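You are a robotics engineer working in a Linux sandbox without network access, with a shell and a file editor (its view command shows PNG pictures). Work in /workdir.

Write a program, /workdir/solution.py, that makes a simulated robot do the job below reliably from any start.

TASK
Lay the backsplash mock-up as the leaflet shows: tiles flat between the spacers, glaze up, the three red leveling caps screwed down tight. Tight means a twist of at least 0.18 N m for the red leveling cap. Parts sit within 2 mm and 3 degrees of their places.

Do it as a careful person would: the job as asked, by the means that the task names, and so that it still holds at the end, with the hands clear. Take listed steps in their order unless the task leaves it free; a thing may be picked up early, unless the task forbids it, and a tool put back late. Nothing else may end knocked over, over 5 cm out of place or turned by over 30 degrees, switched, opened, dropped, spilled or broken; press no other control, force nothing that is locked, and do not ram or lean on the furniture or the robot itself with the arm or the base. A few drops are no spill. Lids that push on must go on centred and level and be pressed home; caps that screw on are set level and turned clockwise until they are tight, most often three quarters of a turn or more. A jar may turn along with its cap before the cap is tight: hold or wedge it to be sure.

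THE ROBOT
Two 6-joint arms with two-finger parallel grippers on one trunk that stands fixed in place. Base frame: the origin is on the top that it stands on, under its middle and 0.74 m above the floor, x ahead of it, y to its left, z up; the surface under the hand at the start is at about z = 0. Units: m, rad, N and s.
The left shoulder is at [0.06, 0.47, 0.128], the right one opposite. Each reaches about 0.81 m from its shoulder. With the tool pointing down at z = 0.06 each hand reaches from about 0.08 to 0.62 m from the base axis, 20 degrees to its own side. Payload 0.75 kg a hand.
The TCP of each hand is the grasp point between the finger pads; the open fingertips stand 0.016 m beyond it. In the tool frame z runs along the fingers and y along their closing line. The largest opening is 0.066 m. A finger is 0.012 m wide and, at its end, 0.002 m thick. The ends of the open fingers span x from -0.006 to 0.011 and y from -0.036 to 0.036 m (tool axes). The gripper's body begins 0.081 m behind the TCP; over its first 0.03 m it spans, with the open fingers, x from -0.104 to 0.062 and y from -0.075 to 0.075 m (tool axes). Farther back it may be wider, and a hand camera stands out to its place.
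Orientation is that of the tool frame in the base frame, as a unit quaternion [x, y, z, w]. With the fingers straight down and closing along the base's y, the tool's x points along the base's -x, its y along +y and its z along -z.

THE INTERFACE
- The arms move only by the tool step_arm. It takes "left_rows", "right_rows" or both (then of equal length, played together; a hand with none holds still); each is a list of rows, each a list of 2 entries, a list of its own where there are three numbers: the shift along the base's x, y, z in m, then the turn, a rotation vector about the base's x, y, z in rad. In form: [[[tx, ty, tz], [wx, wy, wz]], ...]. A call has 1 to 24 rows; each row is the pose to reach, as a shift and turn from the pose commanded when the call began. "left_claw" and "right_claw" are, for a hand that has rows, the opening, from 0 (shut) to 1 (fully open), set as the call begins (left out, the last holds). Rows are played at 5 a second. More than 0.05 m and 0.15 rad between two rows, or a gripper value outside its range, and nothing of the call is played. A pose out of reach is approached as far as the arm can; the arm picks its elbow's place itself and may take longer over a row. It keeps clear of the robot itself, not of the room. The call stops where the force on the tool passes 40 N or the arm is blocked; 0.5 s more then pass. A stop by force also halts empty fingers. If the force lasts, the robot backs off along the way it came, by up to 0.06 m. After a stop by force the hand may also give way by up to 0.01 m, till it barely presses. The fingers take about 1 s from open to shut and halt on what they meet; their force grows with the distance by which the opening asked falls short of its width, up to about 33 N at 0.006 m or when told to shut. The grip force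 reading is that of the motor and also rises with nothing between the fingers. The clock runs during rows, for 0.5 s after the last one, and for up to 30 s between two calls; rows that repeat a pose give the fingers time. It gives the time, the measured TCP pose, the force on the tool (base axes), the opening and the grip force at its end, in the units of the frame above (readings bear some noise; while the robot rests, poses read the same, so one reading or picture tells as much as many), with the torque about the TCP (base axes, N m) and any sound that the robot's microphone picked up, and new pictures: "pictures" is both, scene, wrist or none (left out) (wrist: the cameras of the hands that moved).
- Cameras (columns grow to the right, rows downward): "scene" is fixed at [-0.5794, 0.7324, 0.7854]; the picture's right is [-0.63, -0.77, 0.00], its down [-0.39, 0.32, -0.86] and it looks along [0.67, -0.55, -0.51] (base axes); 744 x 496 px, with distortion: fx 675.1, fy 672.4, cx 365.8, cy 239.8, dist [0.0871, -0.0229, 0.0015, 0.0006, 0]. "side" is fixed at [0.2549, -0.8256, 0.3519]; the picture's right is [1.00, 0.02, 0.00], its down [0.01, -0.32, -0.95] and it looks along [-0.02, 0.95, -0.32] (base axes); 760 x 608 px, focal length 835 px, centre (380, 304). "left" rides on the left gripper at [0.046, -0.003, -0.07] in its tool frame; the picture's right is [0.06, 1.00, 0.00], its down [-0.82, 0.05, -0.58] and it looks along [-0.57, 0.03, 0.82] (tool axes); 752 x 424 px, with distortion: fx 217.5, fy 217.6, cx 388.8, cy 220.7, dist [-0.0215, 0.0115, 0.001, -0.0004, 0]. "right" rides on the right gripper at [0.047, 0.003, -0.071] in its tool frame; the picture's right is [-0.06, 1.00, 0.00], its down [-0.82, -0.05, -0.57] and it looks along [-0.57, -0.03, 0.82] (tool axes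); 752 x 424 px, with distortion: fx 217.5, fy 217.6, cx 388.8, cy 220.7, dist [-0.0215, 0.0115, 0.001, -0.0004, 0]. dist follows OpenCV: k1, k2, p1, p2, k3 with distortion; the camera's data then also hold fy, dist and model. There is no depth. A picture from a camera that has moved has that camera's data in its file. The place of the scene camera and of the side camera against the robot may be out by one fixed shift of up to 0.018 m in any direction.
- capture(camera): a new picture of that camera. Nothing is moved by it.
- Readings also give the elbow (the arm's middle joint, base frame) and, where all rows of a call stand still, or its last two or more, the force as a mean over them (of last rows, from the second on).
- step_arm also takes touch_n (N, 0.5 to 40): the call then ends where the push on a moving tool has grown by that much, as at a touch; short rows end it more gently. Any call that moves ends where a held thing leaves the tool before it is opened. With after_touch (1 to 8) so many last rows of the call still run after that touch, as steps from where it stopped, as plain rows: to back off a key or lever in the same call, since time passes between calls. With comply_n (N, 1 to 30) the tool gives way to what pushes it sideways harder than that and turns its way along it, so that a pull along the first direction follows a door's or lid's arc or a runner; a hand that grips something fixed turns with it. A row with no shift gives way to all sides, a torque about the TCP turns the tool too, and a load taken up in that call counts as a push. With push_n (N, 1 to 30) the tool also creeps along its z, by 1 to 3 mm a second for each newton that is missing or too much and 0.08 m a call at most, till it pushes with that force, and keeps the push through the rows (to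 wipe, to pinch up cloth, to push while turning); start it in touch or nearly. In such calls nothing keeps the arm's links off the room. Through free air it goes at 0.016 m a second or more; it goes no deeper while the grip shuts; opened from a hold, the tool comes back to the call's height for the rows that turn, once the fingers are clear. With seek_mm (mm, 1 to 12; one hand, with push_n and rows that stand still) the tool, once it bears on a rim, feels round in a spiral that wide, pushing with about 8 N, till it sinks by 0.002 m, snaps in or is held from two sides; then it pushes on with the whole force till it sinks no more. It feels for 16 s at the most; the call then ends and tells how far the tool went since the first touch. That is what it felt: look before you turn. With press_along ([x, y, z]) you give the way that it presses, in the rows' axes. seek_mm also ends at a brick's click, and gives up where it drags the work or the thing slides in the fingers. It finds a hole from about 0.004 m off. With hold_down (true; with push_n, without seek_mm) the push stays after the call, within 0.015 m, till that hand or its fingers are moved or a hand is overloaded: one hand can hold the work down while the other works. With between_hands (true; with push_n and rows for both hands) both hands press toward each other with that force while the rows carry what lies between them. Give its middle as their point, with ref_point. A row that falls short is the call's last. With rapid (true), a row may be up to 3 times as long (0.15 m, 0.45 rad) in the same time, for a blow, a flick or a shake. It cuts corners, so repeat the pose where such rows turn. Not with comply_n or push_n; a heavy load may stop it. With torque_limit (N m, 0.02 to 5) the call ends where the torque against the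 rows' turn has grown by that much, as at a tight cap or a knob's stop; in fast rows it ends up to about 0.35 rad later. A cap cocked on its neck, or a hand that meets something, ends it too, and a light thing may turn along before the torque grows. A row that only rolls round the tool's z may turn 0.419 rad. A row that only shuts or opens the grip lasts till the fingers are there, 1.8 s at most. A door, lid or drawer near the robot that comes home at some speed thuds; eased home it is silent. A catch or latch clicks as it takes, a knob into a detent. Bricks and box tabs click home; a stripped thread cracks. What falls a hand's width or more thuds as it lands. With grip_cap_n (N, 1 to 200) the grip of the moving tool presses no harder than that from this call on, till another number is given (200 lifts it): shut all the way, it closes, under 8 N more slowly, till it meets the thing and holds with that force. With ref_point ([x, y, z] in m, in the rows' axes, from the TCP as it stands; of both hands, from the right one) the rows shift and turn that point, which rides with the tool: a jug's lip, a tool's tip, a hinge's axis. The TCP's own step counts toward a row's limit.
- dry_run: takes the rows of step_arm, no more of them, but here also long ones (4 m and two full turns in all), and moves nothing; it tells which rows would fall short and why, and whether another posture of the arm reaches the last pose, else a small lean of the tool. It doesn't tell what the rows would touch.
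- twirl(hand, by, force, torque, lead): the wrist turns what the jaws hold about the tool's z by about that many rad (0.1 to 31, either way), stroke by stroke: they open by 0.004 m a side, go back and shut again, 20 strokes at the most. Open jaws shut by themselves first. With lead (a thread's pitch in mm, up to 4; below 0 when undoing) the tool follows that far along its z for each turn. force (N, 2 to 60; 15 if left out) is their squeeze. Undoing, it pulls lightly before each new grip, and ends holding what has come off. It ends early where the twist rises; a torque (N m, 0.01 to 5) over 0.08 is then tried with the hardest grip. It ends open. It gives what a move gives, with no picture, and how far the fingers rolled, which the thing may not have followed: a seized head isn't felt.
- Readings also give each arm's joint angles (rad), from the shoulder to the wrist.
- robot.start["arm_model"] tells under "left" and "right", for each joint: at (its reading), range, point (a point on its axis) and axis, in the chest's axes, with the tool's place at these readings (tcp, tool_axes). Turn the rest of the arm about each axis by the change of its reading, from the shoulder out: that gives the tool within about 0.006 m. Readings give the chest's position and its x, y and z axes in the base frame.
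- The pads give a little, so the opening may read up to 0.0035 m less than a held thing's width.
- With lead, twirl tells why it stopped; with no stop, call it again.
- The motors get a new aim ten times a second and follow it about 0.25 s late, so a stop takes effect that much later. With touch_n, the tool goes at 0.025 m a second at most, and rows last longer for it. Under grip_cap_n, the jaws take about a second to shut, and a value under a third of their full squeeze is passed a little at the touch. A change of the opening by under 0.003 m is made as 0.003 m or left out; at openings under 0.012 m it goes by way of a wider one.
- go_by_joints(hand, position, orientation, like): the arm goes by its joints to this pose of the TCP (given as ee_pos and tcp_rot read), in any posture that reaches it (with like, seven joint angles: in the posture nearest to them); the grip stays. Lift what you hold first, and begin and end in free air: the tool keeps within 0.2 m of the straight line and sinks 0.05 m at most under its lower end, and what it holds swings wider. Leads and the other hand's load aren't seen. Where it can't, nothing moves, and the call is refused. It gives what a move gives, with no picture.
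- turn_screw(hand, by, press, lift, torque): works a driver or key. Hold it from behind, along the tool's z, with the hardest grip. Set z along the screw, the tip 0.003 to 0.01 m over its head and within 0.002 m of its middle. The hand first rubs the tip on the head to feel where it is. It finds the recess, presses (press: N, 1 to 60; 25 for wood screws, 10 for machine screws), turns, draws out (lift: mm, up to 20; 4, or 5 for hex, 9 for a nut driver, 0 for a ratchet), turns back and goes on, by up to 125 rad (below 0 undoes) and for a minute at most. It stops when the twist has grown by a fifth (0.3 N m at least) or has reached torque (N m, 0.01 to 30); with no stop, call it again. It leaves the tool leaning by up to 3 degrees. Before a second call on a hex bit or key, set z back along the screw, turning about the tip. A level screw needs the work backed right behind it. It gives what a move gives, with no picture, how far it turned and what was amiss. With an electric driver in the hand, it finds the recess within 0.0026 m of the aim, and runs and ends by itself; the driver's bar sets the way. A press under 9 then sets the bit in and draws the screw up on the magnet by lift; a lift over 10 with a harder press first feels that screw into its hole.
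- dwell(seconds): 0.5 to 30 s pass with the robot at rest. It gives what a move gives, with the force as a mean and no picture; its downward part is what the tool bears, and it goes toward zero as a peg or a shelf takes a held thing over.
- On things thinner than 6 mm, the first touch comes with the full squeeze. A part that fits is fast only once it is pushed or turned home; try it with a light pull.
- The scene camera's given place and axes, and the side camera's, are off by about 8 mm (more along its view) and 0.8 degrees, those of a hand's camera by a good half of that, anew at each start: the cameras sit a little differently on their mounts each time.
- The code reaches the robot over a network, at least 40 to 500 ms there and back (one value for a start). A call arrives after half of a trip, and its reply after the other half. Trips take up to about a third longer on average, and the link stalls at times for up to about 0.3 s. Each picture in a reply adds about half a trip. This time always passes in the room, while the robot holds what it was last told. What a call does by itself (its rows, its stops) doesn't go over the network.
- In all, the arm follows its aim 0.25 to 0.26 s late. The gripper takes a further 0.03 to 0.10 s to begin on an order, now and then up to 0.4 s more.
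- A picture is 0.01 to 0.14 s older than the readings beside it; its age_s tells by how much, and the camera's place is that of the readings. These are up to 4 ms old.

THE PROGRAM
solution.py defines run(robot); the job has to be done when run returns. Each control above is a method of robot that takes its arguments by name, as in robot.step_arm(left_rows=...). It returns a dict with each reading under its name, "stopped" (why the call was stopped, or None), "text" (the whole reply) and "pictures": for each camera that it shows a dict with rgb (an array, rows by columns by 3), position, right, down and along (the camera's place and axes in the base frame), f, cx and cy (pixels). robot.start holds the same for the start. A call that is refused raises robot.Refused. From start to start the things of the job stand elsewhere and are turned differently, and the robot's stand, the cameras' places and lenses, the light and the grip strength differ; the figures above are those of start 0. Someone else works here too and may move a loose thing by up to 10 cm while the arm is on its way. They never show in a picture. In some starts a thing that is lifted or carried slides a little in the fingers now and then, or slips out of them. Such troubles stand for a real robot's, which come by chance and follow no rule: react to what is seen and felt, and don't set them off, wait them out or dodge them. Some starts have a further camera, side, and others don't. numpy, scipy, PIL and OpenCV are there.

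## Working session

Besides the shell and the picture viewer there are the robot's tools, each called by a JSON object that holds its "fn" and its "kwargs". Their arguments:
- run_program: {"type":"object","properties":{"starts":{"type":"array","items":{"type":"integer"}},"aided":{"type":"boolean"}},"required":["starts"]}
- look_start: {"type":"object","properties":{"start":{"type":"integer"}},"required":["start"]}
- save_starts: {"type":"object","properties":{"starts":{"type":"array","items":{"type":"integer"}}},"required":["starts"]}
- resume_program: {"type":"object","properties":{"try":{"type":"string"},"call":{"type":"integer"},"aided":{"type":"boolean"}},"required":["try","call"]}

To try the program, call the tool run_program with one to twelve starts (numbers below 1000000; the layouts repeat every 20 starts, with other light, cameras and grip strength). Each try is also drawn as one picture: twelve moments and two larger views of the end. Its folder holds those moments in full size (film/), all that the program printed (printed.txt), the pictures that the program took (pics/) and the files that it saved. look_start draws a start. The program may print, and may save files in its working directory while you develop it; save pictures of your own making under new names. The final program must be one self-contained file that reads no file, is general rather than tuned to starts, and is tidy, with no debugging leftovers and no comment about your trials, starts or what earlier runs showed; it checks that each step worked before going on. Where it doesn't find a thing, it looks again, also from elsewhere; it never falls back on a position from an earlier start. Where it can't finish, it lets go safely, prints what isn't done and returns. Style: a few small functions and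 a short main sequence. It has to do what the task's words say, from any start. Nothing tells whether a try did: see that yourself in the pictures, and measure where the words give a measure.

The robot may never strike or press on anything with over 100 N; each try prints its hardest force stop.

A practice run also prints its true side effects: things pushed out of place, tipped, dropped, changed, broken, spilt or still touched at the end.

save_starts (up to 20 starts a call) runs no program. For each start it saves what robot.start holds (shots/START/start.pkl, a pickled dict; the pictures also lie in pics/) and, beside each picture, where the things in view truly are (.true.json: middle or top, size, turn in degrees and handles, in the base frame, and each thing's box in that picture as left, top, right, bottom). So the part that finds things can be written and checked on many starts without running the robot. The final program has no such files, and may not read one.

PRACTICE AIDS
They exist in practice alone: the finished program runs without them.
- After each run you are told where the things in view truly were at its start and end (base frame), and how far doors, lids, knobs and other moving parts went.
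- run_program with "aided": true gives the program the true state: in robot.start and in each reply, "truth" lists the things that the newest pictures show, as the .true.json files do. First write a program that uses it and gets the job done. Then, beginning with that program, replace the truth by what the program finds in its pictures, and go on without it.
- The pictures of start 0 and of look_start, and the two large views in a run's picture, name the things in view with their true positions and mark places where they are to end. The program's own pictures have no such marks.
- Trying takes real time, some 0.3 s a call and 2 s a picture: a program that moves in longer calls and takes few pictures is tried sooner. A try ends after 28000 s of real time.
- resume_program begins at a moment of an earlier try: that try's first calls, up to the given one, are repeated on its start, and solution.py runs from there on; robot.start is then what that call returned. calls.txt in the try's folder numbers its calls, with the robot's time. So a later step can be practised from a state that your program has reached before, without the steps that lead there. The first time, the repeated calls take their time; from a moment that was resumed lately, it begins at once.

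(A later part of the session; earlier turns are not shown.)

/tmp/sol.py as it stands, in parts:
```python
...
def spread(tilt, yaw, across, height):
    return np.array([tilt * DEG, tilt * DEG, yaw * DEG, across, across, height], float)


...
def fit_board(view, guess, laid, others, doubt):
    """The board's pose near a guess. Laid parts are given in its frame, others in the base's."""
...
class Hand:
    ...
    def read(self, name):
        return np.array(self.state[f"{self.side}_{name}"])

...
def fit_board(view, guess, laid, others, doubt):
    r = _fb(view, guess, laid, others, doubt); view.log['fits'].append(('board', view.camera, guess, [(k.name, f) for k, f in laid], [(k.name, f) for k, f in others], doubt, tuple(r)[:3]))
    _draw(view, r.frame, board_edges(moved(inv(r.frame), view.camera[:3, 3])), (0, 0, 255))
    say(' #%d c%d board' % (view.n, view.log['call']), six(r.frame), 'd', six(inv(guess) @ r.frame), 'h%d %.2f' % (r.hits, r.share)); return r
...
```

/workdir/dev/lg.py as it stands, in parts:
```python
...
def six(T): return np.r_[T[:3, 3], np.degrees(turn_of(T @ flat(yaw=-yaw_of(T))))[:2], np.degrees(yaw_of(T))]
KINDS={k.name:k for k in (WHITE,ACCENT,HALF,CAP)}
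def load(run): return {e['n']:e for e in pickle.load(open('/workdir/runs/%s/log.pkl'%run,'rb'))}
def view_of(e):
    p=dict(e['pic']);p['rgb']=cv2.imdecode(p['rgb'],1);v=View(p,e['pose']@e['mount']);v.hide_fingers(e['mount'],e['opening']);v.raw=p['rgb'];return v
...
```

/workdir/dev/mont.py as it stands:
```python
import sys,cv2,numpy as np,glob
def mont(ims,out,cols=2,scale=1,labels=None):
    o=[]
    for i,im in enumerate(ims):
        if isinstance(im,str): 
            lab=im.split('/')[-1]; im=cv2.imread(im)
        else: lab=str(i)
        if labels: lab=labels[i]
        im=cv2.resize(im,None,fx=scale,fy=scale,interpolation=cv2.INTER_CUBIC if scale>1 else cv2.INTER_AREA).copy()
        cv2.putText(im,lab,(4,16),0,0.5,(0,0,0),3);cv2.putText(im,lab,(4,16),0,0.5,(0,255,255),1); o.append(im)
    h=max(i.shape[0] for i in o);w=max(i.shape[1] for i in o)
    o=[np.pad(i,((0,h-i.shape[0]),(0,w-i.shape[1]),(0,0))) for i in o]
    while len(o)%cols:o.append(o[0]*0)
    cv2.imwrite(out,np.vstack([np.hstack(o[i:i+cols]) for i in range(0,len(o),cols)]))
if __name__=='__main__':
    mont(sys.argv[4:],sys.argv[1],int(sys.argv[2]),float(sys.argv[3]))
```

```bash
cd /workdir; sed -n 1,330p dev/p3.py
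```

```text
# ---------------------------------------------------------------- choosing grips and places

Load = namedtuple("Load", "kind hold origin")
CARRY_Z = 88


def grip_on(kind):
    """The tool's pose in a part's frame. Long tiles are held off their middle, clear of the straps."""
    along, depth = (0, 16) if kind is CAP else (3.7, 7) if kind is HALF else (-22, 7)
    return flat(along, 0, TIP - depth) @ DOWN


def turns_of(kind):
    """The turns that leave a part looking the same."""
    count = 12 if kind is CAP else 4 if kind is HALF else 2
    return [flat(yaw=2 * np.pi * i / count) for i in range(count)]


def top_points(kind, frame, step=4):
    points = grid(*(np.linspace(-size / 2, size / 2, size // step + 1) for size in (kind.length, kind.width)), [0])
    return moved(frame, points[norm(points, axis=1) < 14] if kind is CAP else points)


def obstacles(board, laid, others=()):
    """Points on the tops of the straps, of the board's rim, of the laid parts and of other things, in the base frame."""
    straps = [(x + dx, y, STRAP_TOP) for x, y in STRAPS for dx in (-4.5, 0, 4.5)]
    outline = np.vstack([np.linspace(start, end, 60) for start, end, _, _ in sides(OUTLINE, 0, 0)])
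    parts = [(kind, board @ frame) for kind, frame in laid] + list(others)
    return np.vstack([moved(board, straps), moved(board, outline)] + [top_points(kind, frame) for kind, frame in parts])


def clearance(tool, opening, points):
    """How far the fingers stay from those of the points that are above their tips."""
    x, y, z = moved(inv(tool), points).T
    up = TIP - z
    beside = np.maximum(-1 - 0.38 * up - x, x - 8.5 - 0.2 * up)
    outside = abs(y) - opening / 2 - 2.5 - 0.45 * up
    return np.min(np.maximum(beside, outside)[up > -0.5], initial=99)


def awkwardness(hand, tool, opening=FULL_OPENING, points=np.zeros((0, 3))):
    """A cost for a tool pose; from 100 on the hand cannot use it."""
    stretch, roll = hand.stretch(above(tool, 25)), abs(hand.roll(tool))
    room = clearance(tool, opening, points)
    housing = moved(tool, [(-104, 75, -90), (-104, -75, -90)])[:, 0].max()
    return (100 * (stretch > FULL_STRETCH) + 100 * (roll > 160 * DEG) + 100 * (room < 1)
            + max(0, stretch - 500) / 5 + roll + 3 * np.clip(8 - room, 0, 8) + np.clip(housing - 470, 0, 80) / 3)


def best_turn(hand, kind, frame, opening=FULL_OPENING, points=np.zeros((0, 3))):
    """The turn of a part that suits the hand best, and its cost."""
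    costs = [awkwardness(hand, frame @ turn @ grip_on(kind), opening, points) for turn in turns_of(kind)]
    return turns_of(kind)[int(np.argmin(costs))], min(costs)


def grasp(hand, kind, frame, points):
    """A part's pose, turned to suit the hand, and the tool's pose in it; None where the fingers have no room."""
    for shallower in (0, 3.5):
        turn, cost = best_turn(hand, kind, above(frame, shallower), FULL_OPENING, points)
        if cost < 100:
            return frame @ turn, above(grip_on(kind), shallower)
    return None


def resting_height(kind, spot, laid):
    """The height at which a part lies level and steady at a spot of the field, or None."""
    points = moved(spot, grid(*(np.arange(-size / 2 - 3, size / 2 + 3.1, 1.5) for size in (kind.length, kind.width)), [0]))
    supports = [(box, RIM) for box in SPACERS + TRIM] + [((x, y, 10, 7), 99) for x, y in STRAPS]
    supports += [((*frame[:2, 3], other.length / 2, other.width / 2), frame[2, 3]) for other, frame in laid]
    heights = np.max([height * (abs(points[:, :2] - box[:2]) <= box[2:]).all(1) for box, height in supports], 0)
    local = moved(inv(spot), points)[:, :2]
    under = (abs(local) < (kind.length / 2 - 3, kind.width / 2 - 3)).all(1)
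    if kind is CAP:
        under = norm(local, axis=1) < 16
    bearing = local[under & (heights == heights.max())].astype(np.float32)
    steady = len(bearing) > 2 and cv2.pointPolygonTest(cv2.convexHull(bearing), (0, 0), True) > 8
    return heights.max() if steady and heights.max() <= WHITE.height else None


def relay_spot(hands, kind, laid):
    """A place on the board, in its frame, where one hand can leave a part for the other."""
    points, choices = [obstacles(hand.board, laid) for hand in hands], []
    spots = [flat(x, y, 10 + kind.height, yaw) for x, y, yaw in grid(range(-96, 97, 8), range(-68, 69, 8), (0, np.pi / 2))]
    for spot in sorted(spots, key=lambda spot: max(hand.stretch(hand.board @ spot @ DOWN) for hand in hands)):
        height = resting_height(kind, spot, laid) if len(choices) < 12 else None
        if height is not None:
            spot[2, 3] = height + kind.height
            cost = max(best_turn(hand, kind, hand.board @ spot, FULL_OPENING + 6, tops)[1] for hand, tops in zip(hands, points))
            choices += [(cost, spot)] * int(cost < 100)
    if not choices:
        raise Trouble(f"there is no place to pass the {kind.name} from hand to hand")
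    return min(choices, key=lambda choice: choice[0])[1]


# ---------------------------------------------------------------- finding things

def has_colour(view, kind, frame):
    """Whether the face of a part at this pose has the part's colour; a white one outshines what is around it."""
    colours, free = view.sample(view.project(frame, 0.8 * top_points(kind, np.eye(4))[None]))
    if free.mean() < 0.5:
        return False
    red, green, blue = colours[free > 0].T
    if kind is not WHITE:
        return np.mean(red > 1.4 * green) > 0.5 if kind is CAP else np.mean(green > 1.15 * red) > 0.3
    bright_sides = 0
    for start, end, outward, _ in sides((0, 0, kind.length / 2, kind.width / 2), 0, 0):
        bands = np.linspace(start, end, 12)[1:-1] + np.outer((-6, 10), outward)[:, None]
        inner, outer = view.sample(view.project(frame, bands))[0][..., 2]
        bright_sides += np.mean(inner > 1.15 * outer) > 0.5
    around = view.rgb[view.free > 0] + 10
    wood = np.percentile(around[:, 0] / around[:, 2], 75)
    return bright_sides >= 3 and np.mean(green > 1.15 * red) < 0.15 and np.median((red + 10) / (blue + 10)) < 0.87 * wood


def parts_in(view, kind, around, z, known):
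    """The parts of a kind that a picture shows at about a height, apart from those in line with known ones."""
    eye, top, found = view.camera[:3, 3], z + kind.height, []
    for guess in (search_caps(view, around, top) if kind is CAP else search_tiles(view, kind, around, top))[:8]:
        sights = [frame[:3, 3] - eye for frame in known + found]
        if all(norm(np.cross(guess[:3, 3] - eye, sight)) > 16 * norm(sight) for sight in sights):
            result = fit_part([view], kind, guess, spread(1.5, 3, 4, 6))
            if result.share > 0.8 and result.hits > 30 and abs(result.frame[2, 3] - top) < 14 and has_colour(view, kind, result.frame):
                found.append(result.frame)
    return distinct(found)


def find_board(hand, laid):
    """Look for the board from above it, from one place after another."""
    hand.rise(140)
    side = np.sign(hand.shoulder[1])
    for x, y, z, yaw in ((260, 20, 230, 0), (310, 50, 220, 0), (200, 0, 240, 0), (300, 90, 230, -1.3)):
        hand.travel(flat(x, side * y, z, side * yaw) @ DOWN, 48)
        if hand.mount is hand.nominal_mount and not hand.calibrate():
            continue
        view = hand.look()
        rough = search_board(view, (320, 0))
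        fits = [fit_board(view, guess, laid, hand.carried(), spread(4, 3, 8, 12))
                for guess in (rough, rough @ flat(0, 2 * OUTLINE[1], 0, np.pi))]
        worse, best = sorted(fits, key=lambda result: result.hits)
        if best.share > 0.55 and best.hits > max(250, 1.08 * worse.hits):
            return hand.note_board(view, best.frame)
    raise Trouble("the board is not to be seen")


def survey(hands, laid):
    for hand in hands[::-1]:
        make_way(hands, hand)
        find_board(hand, laid)


def find_parts(hands, kind, laid, board_first):
    """Look from one place after another for loose parts; yields the hand, the part's pose and the things near it."""
    home, away = hands if kind.length > HALF.length else hands[::-1]
    carrier = [(home, x, y) for x, y in ((280, 295), (350, 260), (210, 330), (300, 400))]
    board = [(home, 240, 150), (home, 270, 50), (away, 270, 50)]
    for hand, x, y in (board + carrier if board_first else carrier + board) + [(away, 240, 150), (away, 280, 280)]:
        make_way(hands, hand)
        around = (x + 50, y * np.sign(hand.shoulder[1]))
        hand.rise(140)
        hand.travel(flat(x, around[1], 230) @ DOWN, 48)
        view = hand.look()
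        known = [hand.board @ frame for other, frame in laid if other.colour is kind.colour]
        for z in (BED_Z + 6, 5) if y < 200 else (14, BED_Z + 6):
            found = parts_in(view, kind, around, z, known)
            for frame in sorted(found, key=lambda frame: abs(frame[1, 3])):
                if y > 200 or abs(frame[1, 3]) < 220:
                    others = [(other, near) for other in (HALF, CAP) if kind in (HALF, CAP) and other is not kind
                              for near in parts_in(view, other, around, z, [])]
                    yield hand, frame, others + [(kind, near) for near in found if near is not frame]


def make_way(hands, worker):
    for hand in hands:
        if hand is not worker and abs(hand.pose[1, 3]) < 280:
            hand.park()


def holds(hand):
    return hand.load and ((20 < hand.opening < 31) if hand.load.kind is CAP else (44 < hand.opening < 51))


def check_hold(hand, view):
    """Measure how the part sits in the fingers; it may have slid or swung between them."""
    kind, hold, origin = hand.load
    if not holds(hand):
        raise Trouble(f"the {kind.name} is not in the fingers")
    near, far = (fit_part([view], kind, hand.pose @ hold, doubt, True, True) for doubt in (
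        np.array([2 * DEG, 3 * DEG, 1.5 * DEG, 2, 0.7, 1.5]), np.array([2 * DEG, 8 * DEG, 1.5 * DEG, 5, 0.7, 3])))
    best = far if far.hits > 1.25 * near.hits else near
    if best.share < 0.4:
        raise Trouble(f"the {kind.name} has slipped in the fingers")
    hand.load = Load(kind, inv(hand.pose) @ best.frame, origin)
    say('hold', six(inv(hand.load.hold @ grip_on(kind))), hand.opening, 'FAR' * (best is far))


def check_board(hand, view, laid, others):
    """Measure the board's pose again; tells whether it still is about where it was."""
    for doubt in (spread(1.5, 1.5, 4, 4), spread(2, 3, 10, 5)):
        result = fit_board(view, hand.board, laid, others, doubt)
        if result.share > 0.5 and result.hits > 35:
            hand.note_board(view, result.frame)
            return True
    return False


# ---------------------------------------------------------------- handling parts

def pick(hand, kind, frame, grip):
    """Take a part off its place and lift it."""
    say('pick', hand.side, kind.name, grip[2, 3] - grip_on(kind)[2, 3])
    for height, doubt in ((70, spread(2, 2, 6, 4)), (22, spread(1.5, 1.5, 2, 2))):
        hand.reach(frame @ above(grip, height), 2 if height < 50 else 4)
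        if kind is CAP and height > 50:
            hand.renew_aim()
        result = fit_part([hand.look()], kind, frame, doubt)
        if result.share < 0.7:
            raise Trouble(f"the {kind.name} is not where it was seen")
        frame = result.frame
    hand.settle(frame @ above(grip, 10), 2)
    hand.settle(frame @ grip)
    miss = gap(frame @ grip, hand.pose)
    say('miss', miss[:3])
    if miss[2] < -3 or norm(miss[:2]) > 5:
        raise Trouble(f"the fingers do not get down beside the {kind.name}")
    hold = inv(hand.pose) @ frame
    hold[1, 3] = 0
    hand.load = Load(kind, hold, frame)
    hand.jaws(0)
    hand.rise(hand.pose[2, 3] + 14)
    check_hold(hand, hand.look())
    hand.rise(CARRY_Z + kind.height + grip[2, 3])


def tool_for(hand, place):
    """The tool pose that puts the held part at a place given in the board's frame."""
    return hand.board @ place @ inv(hand.load.hold)


def held_place(hand):
    """Where the held part is, in the board's frame."""
    return inv(hand.board) @ hand.pose @ hand.load.hold


def hover(hand, place, low, laid):
    """Bring the held part over a place and down till its bottom is so low over the bed, looking twice."""
    for bottom in (CARRY_Z - BED_Z, low):
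        raised = above(place, bottom + hand.load.kind.height - place[2, 3])
        hand.reach(tool_for(hand, raised), 2 if bottom == low else 4, 30)
        view = hand.look()
        check_hold(hand, view)
        if not check_board(hand, view, laid, hand.carried()):
            raise Trouble("the board is not where it was")


def lower(hand, place, within=1.0, tries=6):
    """Bring the held part to a place, which has to be free."""
    miss = hand.settle(tool_for(hand, place), within, tries)
    say('lower', miss, six(held_place(hand)))
    if miss > 4:
        raise Trouble(f"the {hand.load.kind.name} does not get down to its place")


def release(hand):
    hand.jaws(min(FULL_OPENING, hand.opening + 8))
    hand.load = None
    hand.rise(hand.pose[2, 3] + 38)
    hand.jaws(FULL_OPENING)


def pass_on(hands, giver, laid):
    """Leave the held part on the board and take it up with the other hand."""
    kind, taker = giver.load.kind, hands[giver is hands[0]]
    spot = relay_spot(hands, kind, laid)
    say('relay', six(spot))
    place = spot @ best_turn(giver, kind, giver.board @ spot, FULL_OPENING, obstacles(giver.board, laid))[0]
    hover(giver, place, spot[2, 3] - kind.height + 12, laid)
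    lower(giver, above(place, 2), 1.3)
    release(giver)
    giver.park()
    turn = best_turn(taker, kind, taker.board @ spot, FULL_OPENING, obstacles(taker.board, laid))[0]
    taker.reach(above(taker.board @ spot @ turn @ grip_on(kind), 75), 4)
    check_board(taker, taker.look(), laid, [(kind, taker.board @ spot)])
    pick(taker, kind, taker.board @ spot @ turn, grip_on(kind))
    return taker


def look_at_slot(hand, kind, slot, laid):
    """A picture of a part at its slot, with the camera's pose in the slot's frame."""
    view = hand.look()
    if not check_board(hand, view, laid, [(kind, hand.board @ slot)]):
        raise Trouble("the board is not where it was")
    view.camera = inv(hand.board @ slot) @ view.camera
    truth_on_board(view, kind.name[-4:], slot)
    return view


def misfit(kind, views):
    """A part's pose in the frame of its slot, or None if it is not there."""
    doubt = spread(1, 1, 1, 4) if kind is CAP else spread(4, 1.5, 2.5, 2)
    best = best_of(fit_part(views, kind, flat(z=up), doubt, lenient=True) for up in (0, 4))
    if kind is not CAP:
        seated = fit_part(views, kind, flat(), spread(0.05, 0.5, 0.5, 0.15), lenient=True)
        say('free', six(best.frame), '%.2f' % best.share, 'tight', six(seated.frame), '%.2f' % seated.share)
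        if seated.hits > 0.88 * best.hits and abs(seated.frame[:2, 3]).max() < 1.4:
            best = seated
    say('misfit', six(best.frame), '%.2f' % best.share)
    return best.frame if best.share > 0.55 else None


# ---------------------------------------------------------------- laying tiles

def landing(kind, slot):
    """Where a tile is let go: off its slot to the open sides, so that it can be pushed home against the spacers."""
    x, y = slot[:2, 3]
    off = (3 * np.sign(x), 3 * np.sign(y)) if kind is WHITE else (7 * np.sign(x), -2.5) if kind is HALF else (0, 0)
    return flat(*off, RIM + (2 if y > 0 else 3.5)) @ slot


def thread_between_straps(hand, place, laid):
    """The accent tile barely fits between its straps: lower it askew beside one, straighten it and slide it in."""
    askew = flat(5, -2.1, 0, 6 * DEG) @ place
    hover(hand, askew, STRAP_TOP + 7, laid)
    lower(hand, above(askew, STRAP_TOP + 4), 0.9)
    lower(hand, above(askew, 26), 1.5, 2)
    for straighter in (flat(4.5, -0.7, 26, 2 * DEG), flat(4.5, 0.4, 26, -0.6 * DEG)):
        hand.nudge(gap(tool_for(hand, straighter @ place), hand.pose))
        say('thread', six(held_place(hand)))
    for attempt in range(3):
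```

```bash
cd /workdir; sed -n 331,800p dev/p3.py
```

```text
        slide = np.r_[hand.board[:3, :3] @ ((0.3, 0, 18) - held_place(hand)[:3, 3] * (1, 0, 1)), 0, 0, 0]
        hand.nudge(slide, pace=4)
        say('slid', six(held_place(hand)))
        if held_place(hand)[0, 3] < 2.3 or attempt == 2:
            return
        hand.nudge(np.r_[0.7 * hand.board[:3, 1], 0, 0, -0.4 * DEG] - slide)
        say('back', six(held_place(hand)))


def set_tile(hand, slot, laid):
    """Leave the held tile on the spacers of its slot."""
    kind = hand.load.kind
    place = landing(kind, slot)
    turn = best_turn(hand, kind, hand.board @ slot, 56, obstacles(hand.board, []))[0]
    if kind is ACCENT:
        thread_between_straps(hand, slot @ turn, laid)
    else:
        hover(hand, place @ turn, STRAP_TOP + 6 if slot[1, 3] <= 0 else 20, laid)
        lower(hand, above(place @ turn, 8), 1.5)
        lower(hand, place @ turn)
    release(hand)


def push_in(hand, edge, outward, overhang, turn):
    """Sweep the shut fingertips in over a point of a slot's edge, just above the laid tiles."""
    half = 3 + 3.5 * abs(turn[:3, 0] @ outward)
    start, middle, end = (hand.leaned(hand.board @ flat(*(edge + outward * (half + out))) @ turn @ flat(*FINGERTIP) @ DOWN)
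                          for out in (overhang + 4.5, overhang - 0.5, -3))
    hand.reach(above(start, 25), 4)
    hand.settle(above(start, 8), 2)
    hand.settle(start, 1.0)
    for station in (middle, end):
        say('push', moved(inv(hand.board), moved(hand.pose, FINGERTIP)) - edge, 'lean %.0f' % (tilt_of(start) / DEG))
        if gap(station, hand.pose)[2] < 4:
            hand.nudge(gap(station, hand.pose), pace=2)
    say('pushed', moved(inv(hand.board), moved(hand.pose, FINGERTIP)) - edge)
    hand.nudge(gap(above(middle, 5), hand.pose))
    hand.rise(hand.pose[2, 3] + 22)


def push_home(hand, kind, slot, turn, error):
    """Push a tile into its slot from each side on which it stands over or is raised.

    A leading corner that is turned toward the label catches on a strap. So such a tile is squared
    first, and a push along the row is made off the middle, where it turns that corner away.
    """
    off = error[:2, 3] + 25 * error[2, :2]
    skew = wrap(yaw_of(error), np.pi / 2) * kind.length / 2
    dipped = error[2, 3] < RIM - 1
    swing = dipped * (abs(off[0]) > abs(off[1])) * np.sign(off[0]) * skew
    askew = abs(skew) > 1.5 or swing > 0.5
    off[1] += swing
    hand.jaws(0)
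    for axis in (0, 1) if kind is WHITE and not askew else (1, 0):
        if abs(off[axis]) > min(1.5, 0.9 * abs(off).max()) or axis and askew:
            outward, along = np.eye(3)[axis] * np.sign(off[axis]), np.eye(3)[1 - axis] * (kind.length, kind.width, 0)
            middle = slot[:3, 3] + outward * (kind.length, kind.width, 0) / 2 + (0, 0, 1.9 if dipped else 2.6)
            shares = (0.3 * askew * np.sign(skew * off[1]), 0.24, -0.24) if axis else (-0.33, 0)
            point = max((middle + share * along for share in shares), key=lambda point: min(20, *norm(point[:2] - STRAPS, axis=1)))
            push_in(hand, point, outward, abs(error[axis, 3]) + axis * abs(skew), turn)


def look_at_tile(hand, kind, slot, turn, laid):
    """Two pictures of a tile at its slot: from across it, on the field's side if the wrist allows, and from along it."""
    along = above(hand.board @ slot @ turn @ grip_on(kind), 45)
    across = min((above(hand.board @ slot @ turn @ flat(yaw=yaw) @ grip_on(HALF), 45) for yaw in (-np.pi / 2, np.pi / 2)),
                 key=lambda tool: (abs(hand.roll(tool)) > 150 * DEG, norm((tool @ hand.mount - hand.board)[:2, 3])))
    hand.jaws(FULL_OPENING)
    views = []
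    for tool in (across, along):
        hand.rise(along[2, 3])
        hand.reach(tool, 8)
        views.append(look_at_slot(hand, kind, slot, laid))
    return views


def seat_tile(hand, kind, slot, laid):
    """Push a tile home till it is seen to lie flat in its slot; tells whether it was there."""
    turn = best_turn(hand, kind, hand.board @ slot, 56, obstacles(hand.board, []))[0]
    for _ in range(5):
        error = misfit(kind, look_at_tile(hand, kind, slot, turn, laid))
        if error is None:
            return False
        if error[2, 3] < 1.5 and abs(error[:2, 3]).max() < 1.4 and abs(wrap(yaw_of(error), np.pi / 2)) < 1.5 * DEG:
            return True
        push_home(hand, kind, slot, turn, error)
    raise Trouble(f"the {kind.name} does not settle between its spacers")


# ---------------------------------------------------------------- screwing caps on

STROKE = 150 * DEG
LEAD = 3.0
THREAD_START = 9.0
TIGHT = 0.33


def tighten(hand):
    """Twist the cap on in small steps; tells the highest steady twist that it bore."""
    highest, width = 0, hand.opening
    for _ in range(24):
        hand.spin(np.clip((TIGHT + 0.04 - hand.twist) / 5, 0.015, 0.06), 0.04)
        highest = max(highest, hand.twist)
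        say('twist %.2f' % hand.twist, hand.opening, 'roll %.1f' % (hand.roll(hand.pose) / DEG))
        if highest >= TIGHT or hand.opening < width - 1:
            break
    return highest


def wound_back(hand, slot):
    """A cap's slot, turned so that the wrist has a whole stroke before it."""
    return slot @ flat(yaw=STROKE - hand.roll(hand.board @ slot @ grip_on(CAP)))


def set_cap(hand, slot, laid):
    """Set the held cap over its strap and start it on the thread."""
    place = wound_back(hand, slot)
    hover(hand, place, STRAP_TOP + 8, laid)
    lower(hand, above(place, STRAP_TOP + 3 - WHITE.height), 0.9)
    hand.nudge(gap(tool_for(hand, above(place, THREAD_START + 1)), hand.pose))
    hand.spin(2 * STROKE, 0.25, LEAD, torque_limit=0.22, push_n=3)
    say('started', six(inv(hand.board @ slot) @ hand.pose @ inv(grip_on(CAP))), 'twist %.2f' % hand.twist, hand.opening)
    hand.load = None
    hand.jaws(FULL_OPENING)
    hand.spin(hand.roll(hand.pose) - STROKE, 0.4)


def screw_down(hand, kind, slot, laid):
    """Turn a cap down, stroke by stroke, till it is tight on the tiles; tells whether it was there."""
    place, twist, resists = wound_back(hand, slot), 0, False
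    if norm(gap(hand.board @ place @ grip_on(CAP), hand.pose)[:3]) > 30:
        hand.reach(hand.board @ above(place, 60) @ grip_on(CAP), 3)
        hand.renew_aim()
    for _ in range(12):
        error = misfit(kind, [look_at_slot(hand, kind, slot, laid)])
        if error is None:
            return False
        height = error[2, 3]
        if twist >= TIGHT and height < 2.5:
            return True
        if hand.pose[2, 3] > BED_Z + slot[2, 3] + 25:
            hand.reach(hand.board @ above(place, height + 20) @ grip_on(CAP))
        hand.settle(hand.board @ above(place, height) @ grip_on(CAP))
        hand.jaws(0)
        if resists and height < 2.5:
            twist = tighten(hand)
        else:
            push = {"push_n": 3} if height > THREAD_START - 1 else {}
            resists = hand.spin(2 * STROKE, 0.25 if height > 4 else 0.12, LEAD, torque_limit=0.22, **push)
        say('turned', six(inv(hand.board @ slot) @ hand.pose @ inv(grip_on(CAP))), 'twist %.2f' % hand.twist, hand.opening)
        hand.jaws(FULL_OPENING)
        if twist >= TIGHT:
            hand.rise(hand.pose[2, 3] + 40)
        else:
            hand.spin(hand.roll(hand.pose) - STROKE, 0.4)
    raise Trouble("the leveling cap does not get tight")


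# ---------------------------------------------------------------- the job

STEPS = [[(WHITE, flat(x, 51, 10)) for x in (-51, 51)],
         [(ACCENT, flat(0, 0, 10))],
         [(HALF, flat(x, 0, 10)) for x in (-76.5, 76.5)],
         [(WHITE, flat(x, -51, 10)) for x in (-51, 51)],
         [(CAP, flat(x, y, 10 + CAP.height)) for x, y in STRAPS]]
ATTEMPTS = 5


def effort(hand, kind, slot):
    """How far a hand has to stretch to bring a part to a slot."""
    return hand.stretch(above(hand.board @ slot @ DOWN, 20))


def put_back(hand):
    """Return a held part to where it was taken, and get the hand clear."""
    if hand.load:
        hand.jaws(0)
    if holds(hand):
        origin = hand.load.origin @ inv(hand.load.hold)
        hand.rise(CARRY_Z + hand.load.kind.height + 10)
        hand.reach(above(origin, 70), 4, 30)
        hand.settle(above(origin, 10), 2)
        hand.settle(above(origin, 1), 1.5, 3)
    hand.load = None
    hand.jaws(min(FULL_OPENING, hand.opening + 8))
    hand.rise(120)
    hand.jaws(FULL_OPENING)


def bring(hands, kind, slot, laid, board_first):
    """Fetch a part and leave it at its slot; tells the hand that is to finish the step."""
    best = min(hands, key=lambda hand: effort(hand, kind, slot))
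    for hand, frame, others in find_parts(hands, kind, laid, board_first):
        off = inv(hand.board @ slot) @ frame
        if norm(off[:2, 3]) < 12 and (kind is CAP or abs(wrap(yaw_of(off), np.pi / 2 if kind is HALF else np.pi)) < 6 * DEG):
            return best
        choice = grasp(hand, kind, frame, obstacles(hand.board, laid, others))
        if choice:
            pick(hand, kind, *choice)
            if effort(hand, kind, slot) > max(EASY_STRETCH, effort(best, kind, slot) + 8):
                hand = pass_on(hands, hand, laid)
            (set_cap if kind is CAP else set_tile)(hand, slot, laid)
            return hand
    raise Trouble(f"no loose {kind.name} is to be seen within reach")


def install(hands, kind, slot, laid):
    """Fit a part at its slot. After a mishap, put down what is held, look round and take the step up again."""
    hand, reason = None, f"the {kind.name} does not stay at its place"
    for attempt in range(ATTEMPTS):
        try:
            if attempt:
                for each in hands:
                    put_back(each)
                survey(hands, laid)
            hand = hand or bring(hands, kind, slot, laid, attempt % 2 == 1)
            make_way(hands, hand)
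            if (screw_down if kind is CAP else seat_tile)(hand, kind, slot, laid):
                return laid.append((kind, slot))
            hand = None
        except (Trouble, hands[0].robot.Refused) as trouble:
            say("TROUBLE", trouble)
            reason = trouble
    raise Trouble(reason)


def run(robot):
    hands, laid = [Hand(robot, "left"), Hand(robot, "right")], []
    try:
        survey(hands, laid)
        for step in STEPS:
            source = hands[step[0][0].length <= HALF.length]
            for kind, slot in sorted(step, key=lambda item: -effort(source, *item)):
                say('=====', kind.name, slot[:2, 3], np.array([effort(hand, kind, slot) for hand in hands]))
                install(hands, kind, slot, laid)
    except (Trouble, robot.Refused) as trouble:
        print("Not done:", ", ".join(kind.name for kind, _ in sum(STEPS, [])[len(laid):]), "-", trouble)
    for hand in hands:
        with contextlib.suppress(Trouble, robot.Refused):
            put_back(hand)
            hand.park()
```

```bash
cd /workdir; cat dev/boards.py; cat dev/lg.py; cat dev/sum.py; ls runs | tail -15
```

```text
exec(open('/workdir/dev/lg.py').read())
import glob,os,time
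rng=np.random.default_rng(0);allsh=[];cases=[]
for r in sorted(sum((glob.glob('/workdir/runs/%s*'%a) for a in sys.argv[1:]),[])):
    L=load(os.path.basename(r))
    for n,e in L.items():
        F=[f for f in e['fits'] if f[0]=='board']
        if not F or F[0][5][3]==8: continue
        f=F[0];allsh.append(f[6][2])
        if f[6][2]<0.7: cases.append((r[14:],n,e,f))
print(len(allsh),np.percentile(allsh,(0.5,1,2,5,10,25,50))*100,len(cases))
out=[]
for r,n,e,f in cases:
    v=view_of(e);v.camera=f[1];laid=[(KINDS[k],x) for k,x in f[3]];oth=[(KINDS[k],x) for k,x in f[4]]
    best=None
    for i in range(10):
        g=f[2]@pose(rng.normal(size=3)*DEG*(1,1,1),rng.normal(size=3)*(4,4,3))
        res=fit_board(v,g,laid,oth,spread(2,3,6,5))
        if best is None or res.hits>best.hits: best=res
    out.append((r,n,e,f,tuple(best)))
    if best.hits>1.06*f[6][1]: print(r,n,'was',six(inv(f[2])@f[6][0]),'%d %.2f'%f[6][1:3],'best',six(inv(f[2])@best.frame),'%d %.2f'%(best.hits,best.share),flush=True)
pickle.dump(out,open('/tmp/boards.pkl','wb'))
import sys,pickle,importlib.util,cv2,numpy as np
src=open('/workdir/dev/p1.py').read()+open('/workdir/dev/p2.py').read()+open('/workdir/dev/p3.py').read()
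exec(compile(src,'sol','exec'))
sys.path.insert(0,'/workdir/dev')
from mont import mont
np.set_printoptions(suppress=True, linewidth=200, precision=1, floatmode='fixed')
def say(*a): pass
def six(T): return np.r_[T[:3, 3], np.degrees(turn_of(T @ flat(yaw=-yaw_of(T))))[:2], np.degrees(yaw_of(T))]
KINDS={k.name:k for k in (WHITE,ACCENT,HALF,CAP)}
def load(run): return {e['n']:e for e in pickle.load(open('/workdir/runs/%s/log.pkl'%run,'rb'))}
def view_of(e):
    p=dict(e['pic']);p['rgb']=cv2.imdecode(p['rgb'],1);v=View(p,e['pose']@e['mount']);v.hide_fingers(e['mount'],e['opening']);v.raw=p['rgb'];return v
def zoom(v,centre,items=(),half=45,sc=7):
    c=v.pixels(moved(inv(v.camera),centre)).round().astype(int)
    im=cv2.copyMakeBorder(v.raw[:,:,::-1],200,200,200,200,0)[c[1]-half+200:c[1]+half+200,c[0]-half+200:c[0]+half+200]
    im=cv2.resize(im,None,fx=sc,fy=sc,interpolation=cv2.INTER_CUBIC)
    for pts,col in items:
        for u in v.pixels(moved(inv(v.camera),pts)):
            cv2.circle(im,tuple(np.round(((u-c+half+.5)*sc-.5)*16).astype(int)),20,col,-1,cv2.LINE_AA,4)
    return im
def circle(T,r,z,n=40):
    a=np.arange(n)*2*np.pi/n;return moved(T,np.c_[r*np.cos(a),r*np.sin(a),z+0*a])
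def things(e):
    t=e['truth'];return t['things'] if isinstance(t,dict) else t
import re,sys,glob,numpy as np
np.set_printoptions(suppress=True, linewidth=200, precision=1, floatmode='fixed')
num=lambda s:np.array([float(x) for x in s.split()])
for r in sorted(sum((glob.glob('/workdir/runs/%s*'%a) for a in sys.argv[1:]),[])):
    out=[];t=None;notes=[];tw=[];pz=[]
    for l in open(r+'/say.txt'):
        m=re.search(r'===== (.*?) \[(.*?)\]',l)
        if m: out.append(m.group(1).split()[-2][0].upper() if 'cap' not in l else 'C');t=None
        if ' relay ' in l: out[-1]+='r'
        m=re.search(r'   true \[(.*?)\]',l)
        if m: t=num(m.group(1))
        m=re.search(r'free \[(.*?)\] (\S+) tight \[(.*?)\] (\S+)',l)
        if m:
            f,fs,g,gs=num(m.group(1)),float(m.group(2)),num(m.group(3)),float(m.group(4)); out[-1]+='.'
            if t is not None:
                ratio=gs/fs
                if (t[2]<1 and (ratio<0.92 or abs(g[:2]).max()>1.1 or gs<0.7)) or (t[2]>=1 and ratio>0.78 and abs(g[:2]).max()<1.8) or (t[2]>=1 and (abs(f[:3]-t).max()>2.2 or fs<0.7)): notes.append('%s %s true %s free %s %.2f tight %s %.2f'%(l.split()[0],out[-1],t,f,fs,g[[0,1,5]],gs))
        if ' turned ' in l: out[-1]+='.'; last=float(re.search(r'twist (\S+)',l).group(1))
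        m=re.search(r'\] twist (\S+)',l)
        if m and 'roll' in l and float(m.group(1))>=.33: tw.append(m.group(1))
        m=re.search(r'\] push(ed)? \[(.*?)\]',l)
        if m: pz.append(num(m.group(2))[2])
        if 'TROUBLE' in l or 'SOUND' in l or 'FAR' in l or ('STOP' in l and 'torque grew' not in l): notes.append(out[-1]+' '+l.strip()[:130] if out else l.strip()[:130])
    print(r[14:],' '.join(out),'twist',*tw,'push z %.1f..%.1f'%(min(pz,default=0),max(pz,default=0)),l.strip())
    for n in notes: print('    ',n)
022_start35
022_start36
022_start38
023_start21
023_start22
023_start25
023_start26
023_start28
023_start29
023_start30
023_start32
023_start33
023_start37
023_start39
023_start43
```

```bash
cd /workdir; cat > dev/boards2.py <<'E'
exec(open('/workdir/dev/lg.py').read())
import time
out=pickle.load(open('/tmp/boards.pkl','rb'))
for r,n,e,f,best in out:
    v=view_of(e);v.camera=f[1];laid=[(KINDS[k],x) for k,x in f[3]];oth=[(KINDS[k],x) for k,x in f[4]]
    t=time.time()
    w=fit_board(v,f[2],laid,oth,spread(2,3,10,5))
    m=fit_board(v,f[2],laid,oth,spread(2,2,7,5))
    if max(best[1],w.hits,m.hits)>1.06*f[6][1] or f[6][2]<0.6:
        print(r,n,'was',six(inv(f[2])@f[6][0]),'%d %.2f'%f[6][1:3],'| wide',six(inv(f[2])@w.frame),'%d %.2f'%(w.hits,w.share),'| mid %d'%m.hits,'| best',six(inv(f[2])@best[0]),'%d %.2f'%best[1:3],'%.1fs'%(time.time()-t),flush=True)
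E
python dev/boards2.py
```

```text
022_start20 23 was [-1.3 -1.3 -0.4 -0.2  0.2 -0.2] 205 0.69 | wide [-1.3 -1.3 -0.5 -0.2  0.2 -0.2] 204 0.69 | mid 205 | best [-1.3 -1.2 -0.4 -0.3  0.2 -0.3] 225 0.71 0.6s
022_start24 23 was [ 4.9  5.4  3.4  0.4 -0.2 -0.3] 171 0.58 | wide [11.2  2.9  0.0  0.0 -0.3 -0.1] 267 0.93 | mid 266 | best [11.2  3.5  0.4  0.2 -0.1 -0.1] 307 0.90 0.4s
022_start26 7 was [ 0.2  0.5  1.8  0.2 -0.7  0.7] 121 0.66 | wide [ 0.2  0.5  1.7  0.2 -0.7  0.7] 121 0.65 | mid 121 | best [ 0.2  0.5  1.7  0.2 -0.7  0.8] 171 0.75 0.3s
022_start26 13 was [-7.2  7.8  0.7  0.0  0.8  0.1] 234 0.63 | wide [-11.8   8.0  -0.2   0.1   0.1  -0.2] 332 0.91 | mid 332 | best [-11.8   8.1  -0.2   0.1   0.1  -0.2] 339 0.92 0.4s
022_start27 25 was [-0.1 -0.1  0.3  0.3  0.1  0.1] 183 0.66 | wide [-0.1 -0.1  0.3  0.3  0.1  0.1] 182 0.66 | mid 182 | best [-0.1 -0.0  0.4  0.3  0.1  0.1] 204 0.80 0.6s
022_start29 53 was [ 0.5  0.3  1.5  0.2 -0.3  0.2] 256 0.69 | wide [ 0.5  0.3  1.4  0.2 -0.3  0.2] 255 0.68 | mid 255 | best [ 0.5  0.3  1.4  0.2 -0.3  0.2] 271 0.70 0.6s
022_start31 25 was [-0.4 -1.9  0.2 -0.3  0.2 -0.2] 206 0.69 | wide [-0.4 -1.9  0.2 -0.3  0.2 -0.2] 206 0.69 | mid 206 | best [-0.4 -1.8  0.2 -0.3  0.2 -0.2] 226 0.79 0.5s
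022_start34 11 was [-0.9 -0.2  0.3 -0.1  0.4 -0.1] 173 0.70 | wide [-0.8 -0.2  0.3 -0.1  0.4 -0.1] 173 0.70 | mid 173 | best [-0.9 -0.3  0.2 -0.0  0.4 -0.2] 206 0.73 0.4s
022_start34 79 was [ 0.7 -0.3 -0.3 -0.2 -0.3 -0.2] 276 0.68 | wide [ 0.7 -0.3 -0.3 -0.2 -0.3 -0.2] 276 0.68 | mid 275 | best [ 0.9 -0.3 -0.2 -0.2 -0.2 -0.2] 300 0.78 0.7s
022_start36 62 was [ 0.6  1.1 -0.1  0.2 -0.0  0.3] 262 0.65 | wide [-1.2  1.1  0.3  0.1 -0.1  0.3] 240 0.60 | mid 263 | best [ 0.6  1.1 -0.1  0.2 -0.0  0.3] 287 0.64 0.5s
022_start38 7 was [ 0.3 -0.1 -1.0  0.1 -0.0  0.3] 199 0.59 | wide [ 0.3 -0.1 -1.0  0.1  0.0  0.3] 200 0.60 | mid 200 | best [ 0.3 -0.1 -1.0  0.0  0.0  0.3] 201 0.59 0.5s
022_start38 8 was [ 0.4 -4.4 -4.5 -0.1 -0.6  0.1] 188 0.57 | wide [ 0.8 -0.8  0.6  0.0  0.1  0.1] 189 0.59 | mid 188 | best [-0.0 -4.1 -5.8  0.3  0.0  0.1] 195 0.58 0.5s
022_start38 24 was [-0.3  5.0 -5.4 -0.6 -0.4  0.2] 190 0.55 | wide [-0.3  5.1 -5.4 -0.5 -0.4  0.2] 184 0.53 | mid 186 | best [ 0.4  0.2  0.7 -0.2  0.3  0.1] 187 0.61 0.6s
022_start38 30 was [ 0.8 -0.6  0.6 -0.1  0.0  0.3] 198 0.65 | wide [ 0.8 -0.6  0.6 -0.1  0.0  0.3] 199 0.66 | mid 197 | best [ 0.8 -0.6  0.6 -0.1  0.0  0.3] 214 0.66 0.5s
023_start21 40 was [ 0.5  0.9  0.1  0.1 -0.1  0.0] 264 0.57 | wide [ 0.5  0.9  0.1  0.1 -0.1  0.0] 264 0.57 | mid 265 | best [ 0.5  0.9  0.1  0.1 -0.1  0.0] 266 0.58 0.5s
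023_start22 8 was [ 0.3 -0.5  0.3 -0.2  0.2  0.5] 163 0.57 | wide [-0.4 -3.4 -6.3  0.1 -0.1  0.5] 192 0.64 | mid 191 | best [-0.4 -3.5 -6.3  0.1 -0.2  0.5] 197 0.66 0.5s
023_start22 60 was [ 0.5  0.3 -1.3  0.0  0.8 -0.0] 191 0.68 | wide [ 0.5  0.3 -1.3  0.0  0.8 -0.1] 190 0.68 | mid 189 | best [ 0.0  0.1 -0.5  0.0  0.1 -0.1] 203 0.70 0.6s
023_start22 81 was [ 0.1  1.2  0.2  0.3 -0.1 -0.3] 248 0.69 | wide [ 0.1  1.2  0.2  0.2 -0.1 -0.3] 248 0.69 | mid 251 | best [ 0.0  1.2  0.2  0.2 -0.1 -0.3] 284 0.73 0.7s
023_start25 8 was [ 0.6 -2.9 -5.0 -0.2 -0.7 -0.2] 183 0.55 | wide [ 0.2 -2.7 -6.0  0.1 -0.2 -0.2] 186 0.55 | mid 189 | best [ 0.2 -2.7 -5.9  0.1 -0.2 -0.2] 190 0.57 0.5s
023_start25 110 was [ 0.0  0.3  0.1 -0.1 -0.0 -0.1] 274 0.65 | wide [ 0.0  0.3  0.1 -0.1 -0.0 -0.1] 274 0.65 | mid 273 | best [-0.0  0.2  0.2 -0.1  0.0 -0.0] 326 0.73 0.6s
023_start26 13 was [-7.1  8.0  0.5  0.0  0.8  0.2] 233 0.62 | wide [-11.7   8.4  -0.4  -0.0   0.0  -0.0] 337 0.91 | mid 337 | best [-11.7   8.4  -0.4  -0.0   0.0  -0.0] 342 0.91 0.4s
023_start28 17 was [-0.4 -1.3  0.6 -0.3 -0.0 -0.1] 176 0.70 | wide [-0.4 -1.3  0.6 -0.2 -0.0 -0.1] 176 0.70 | mid 176 | best [-0.4 -1.2  0.6 -0.3 -0.0 -0.2] 223 0.75 0.5s
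023_start28 33 was [-0.1 -0.8  0.5 -0.0  0.0 -0.3] 184 0.65 | wide [-0.2 -1.9  0.3  0.3 -0.2  0.1] 191 0.68 | mid 187 | best [-0.0 -0.7  0.6 -0.1  0.0 -0.2] 204 0.75 0.5s
023_start30 9 was [ 0.0 -0.0 -0.1  0.1  0.2 -0.1] 148 0.62 | wide [ 0.0 -0.0 -0.1  0.1  0.2 -0.1] 148 0.62 | mid 148 | best [ 0.1  0.0 -0.1  0.0  0.2 -0.0] 193 0.81 0.6s
023_start30 70 was [ 1.4 -1.3  0.1  0.3  0.1  0.5] 252 0.66 | wide [ 1.4 -1.3  0.1  0.3  0.1  0.5] 251 0.66 | mid 251 | best [ 1.4 -1.3  0.2  0.2  0.0  0.5] 284 0.63 0.5s
023_start32 17 was [ 2.2 -4.8 -4.0  0.4 -2.0  0.9] 177 0.56 | wide [ 1.7 -9.1 -6.7  0.4 -0.8  1.0] 179 0.54 | mid 179 | best [ 2.3 -4.5 -3.4  0.7 -2.4  0.9] 184 0.58 0.4s
023_start32 19 was [-0.0 -5.2  1.0 -0.5  0.6  0.6] 292 0.58 | wide [-0.0 -5.2  1.0 -0.6  0.6  0.6] 290 0.57 | mid 292 | best [-0.1 -5.2  1.1 -0.6  0.7  0.6] 289 0.58 0.5s
023_start32 23 was [ 2.7 -8.0  0.6  0.3 -0.2 -0.1] 84 0.30 | wide [ 2.5 15.9  0.3 -0.1 -0.3 -0.0] 265 0.90 | mid 195 | best [ 2.5 15.9  0.4 -0.1 -0.3 -0.0] 270 0.92 0.6s
023_start32 33 was [ 0.3  2.5  3.0 -0.2 -1.8  0.3] 171 0.53 | wide [ 0.3  2.5  3.0 -0.2 -1.9  0.3] 172 0.53 | mid 172 | best [ 0.3  2.5  3.0 -0.2 -1.9  0.3] 173 0.53 0.5s
023_start32 34 was [ 0.5  0.1 -0.6  0.2  0.8  0.3] 151 0.50 | wide [ 0.1  2.3 -1.9  0.2  1.4  0.3] 150 0.50 | mid 137 | best [ 0.2 -3.7 -1.8 -1.1  1.3  0.4] 158 0.50 0.5s
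023_start32 44 was [ 1.6 -5.0 -0.2  0.0  0.3  1.1] 194 0.60 | wide [ 1.6 -5.0 -0.2  0.0  0.3  1.1] 193 0.60 | mid 193 | best [ 1.8 -5.2 -3.8  0.3 -1.8  1.1] 194 0.59 0.5s
023_start32 45 was [ 0.4 -1.8  0.2  0.0  0.2  0.3] 181 0.58 | wide [ 0.4 -1.8  0.2  0.0  0.1  0.3] 181 0.58 | mid 181 | best [ 0.4 -1.8  0.3 -0.0  0.2  0.3] 181 0.58 0.5s
023_start32 46 was [-0.2 -6.0  0.4 -0.2  0.3  0.5] 315 0.60 | wide [-0.2 -6.0  0.4 -0.2  0.4  0.5] 314 0.59 | mid 316 | best [-0.2 -6.0  0.4 -0.2  0.3  0.5] 316 0.60 0.5s
023_start32 77 was [-3.1 13.2 -0.7  1.3  0.2 -0.2] 127 0.42 | wide [-2.8 16.4 -0.5 -0.4  0.5  0.4] 223 0.75 | mid 224 | best [-2.7 16.4 -0.5 -0.4  0.5  0.4] 235 0.75 0.5s
023_start33 15 was [-1.2  0.4 -0.5  0.4  0.0 -1.0] 179 0.65 | wide [-1.2  0.5 -0.5  0.4  0.0 -1.0] 180 0.65 | mid 180 | best [-1.1  0.5 -0.5  0.3  0.0 -1.1] 208 0.67 0.6s
023_start33 63 was [-4.8  1.3 -0.1  0.1  0.6 -1.5] 229 0.69 | wide [-4.8  1.3 -0.1  0.1  0.6 -1.5] 230 0.70 | mid 231 | best [-4.8  1.1 -0.0  0.2  0.6 -1.5] 293 0.75 0.6s
023_start33 111 was [-0.2  0.2  0.1 -0.1 -0.1  0.2] 203 0.70 | wide [-0.2  0.2  0.1 -0.1 -0.1  0.2] 203 0.70 | mid 202 | best [-0.2  0.2  0.1 -0.1 -0.2  0.2] 234 0.73 0.6s
023_start37 15 was [ 0.3 -0.4 -0.7 -0.0 -0.1 -0.5] 191 0.63 | wide [ 0.3 -0.4 -0.7 -0.0 -0.1 -0.5] 192 0.63 | mid 192 | best [ 0.3 -0.3 -0.6 -0.2 -0.1 -0.4] 225 0.67 0.6s
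```

```bash
cd /workdir; cat dev/mont.py; python dev/mont.py /tmp/m.png 2 0.85 runs/022_start38/dbg/008.jpg runs/023_start22/dbg/008.jpg runs/023_start32/dbg/017.jpg runs/023_start32/dbg/019.jpg
```

```text
import sys,cv2,numpy as np,glob
def mont(ims,out,cols=2,scale=1,labels=None):
    o=[]
    for i,im in enumerate(ims):
        if isinstance(im,str): 
            lab=im.split('/')[-1]; im=cv2.imread(im)
        else: lab=str(i)
        if labels: lab=labels[i]
        im=cv2.resize(im,None,fx=scale,fy=scale,interpolation=cv2.INTER_CUBIC if scale>1 else cv2.INTER_AREA).copy()
        cv2.putText(im,lab,(4,16),0,0.5,(0,0,0),3);cv2.putText(im,lab,(4,16),0,0.5,(0,255,255),1); o.append(im)
    h=max(i.shape[0] for i in o);w=max(i.shape[1] for i in o)
    o=[np.pad(i,((0,h-i.shape[0]),(0,w-i.shape[1]),(0,0))) for i in o]
    while len(o)%cols:o.append(o[0]*0)
    cv2.imwrite(out,np.vstack([np.hstack(o[i:i+cols]) for i in range(0,len(o),cols)]))
if __name__=='__main__':
    mont(sys.argv[4:],sys.argv[1],int(sys.argv[2]),float(sys.argv[3]))
```

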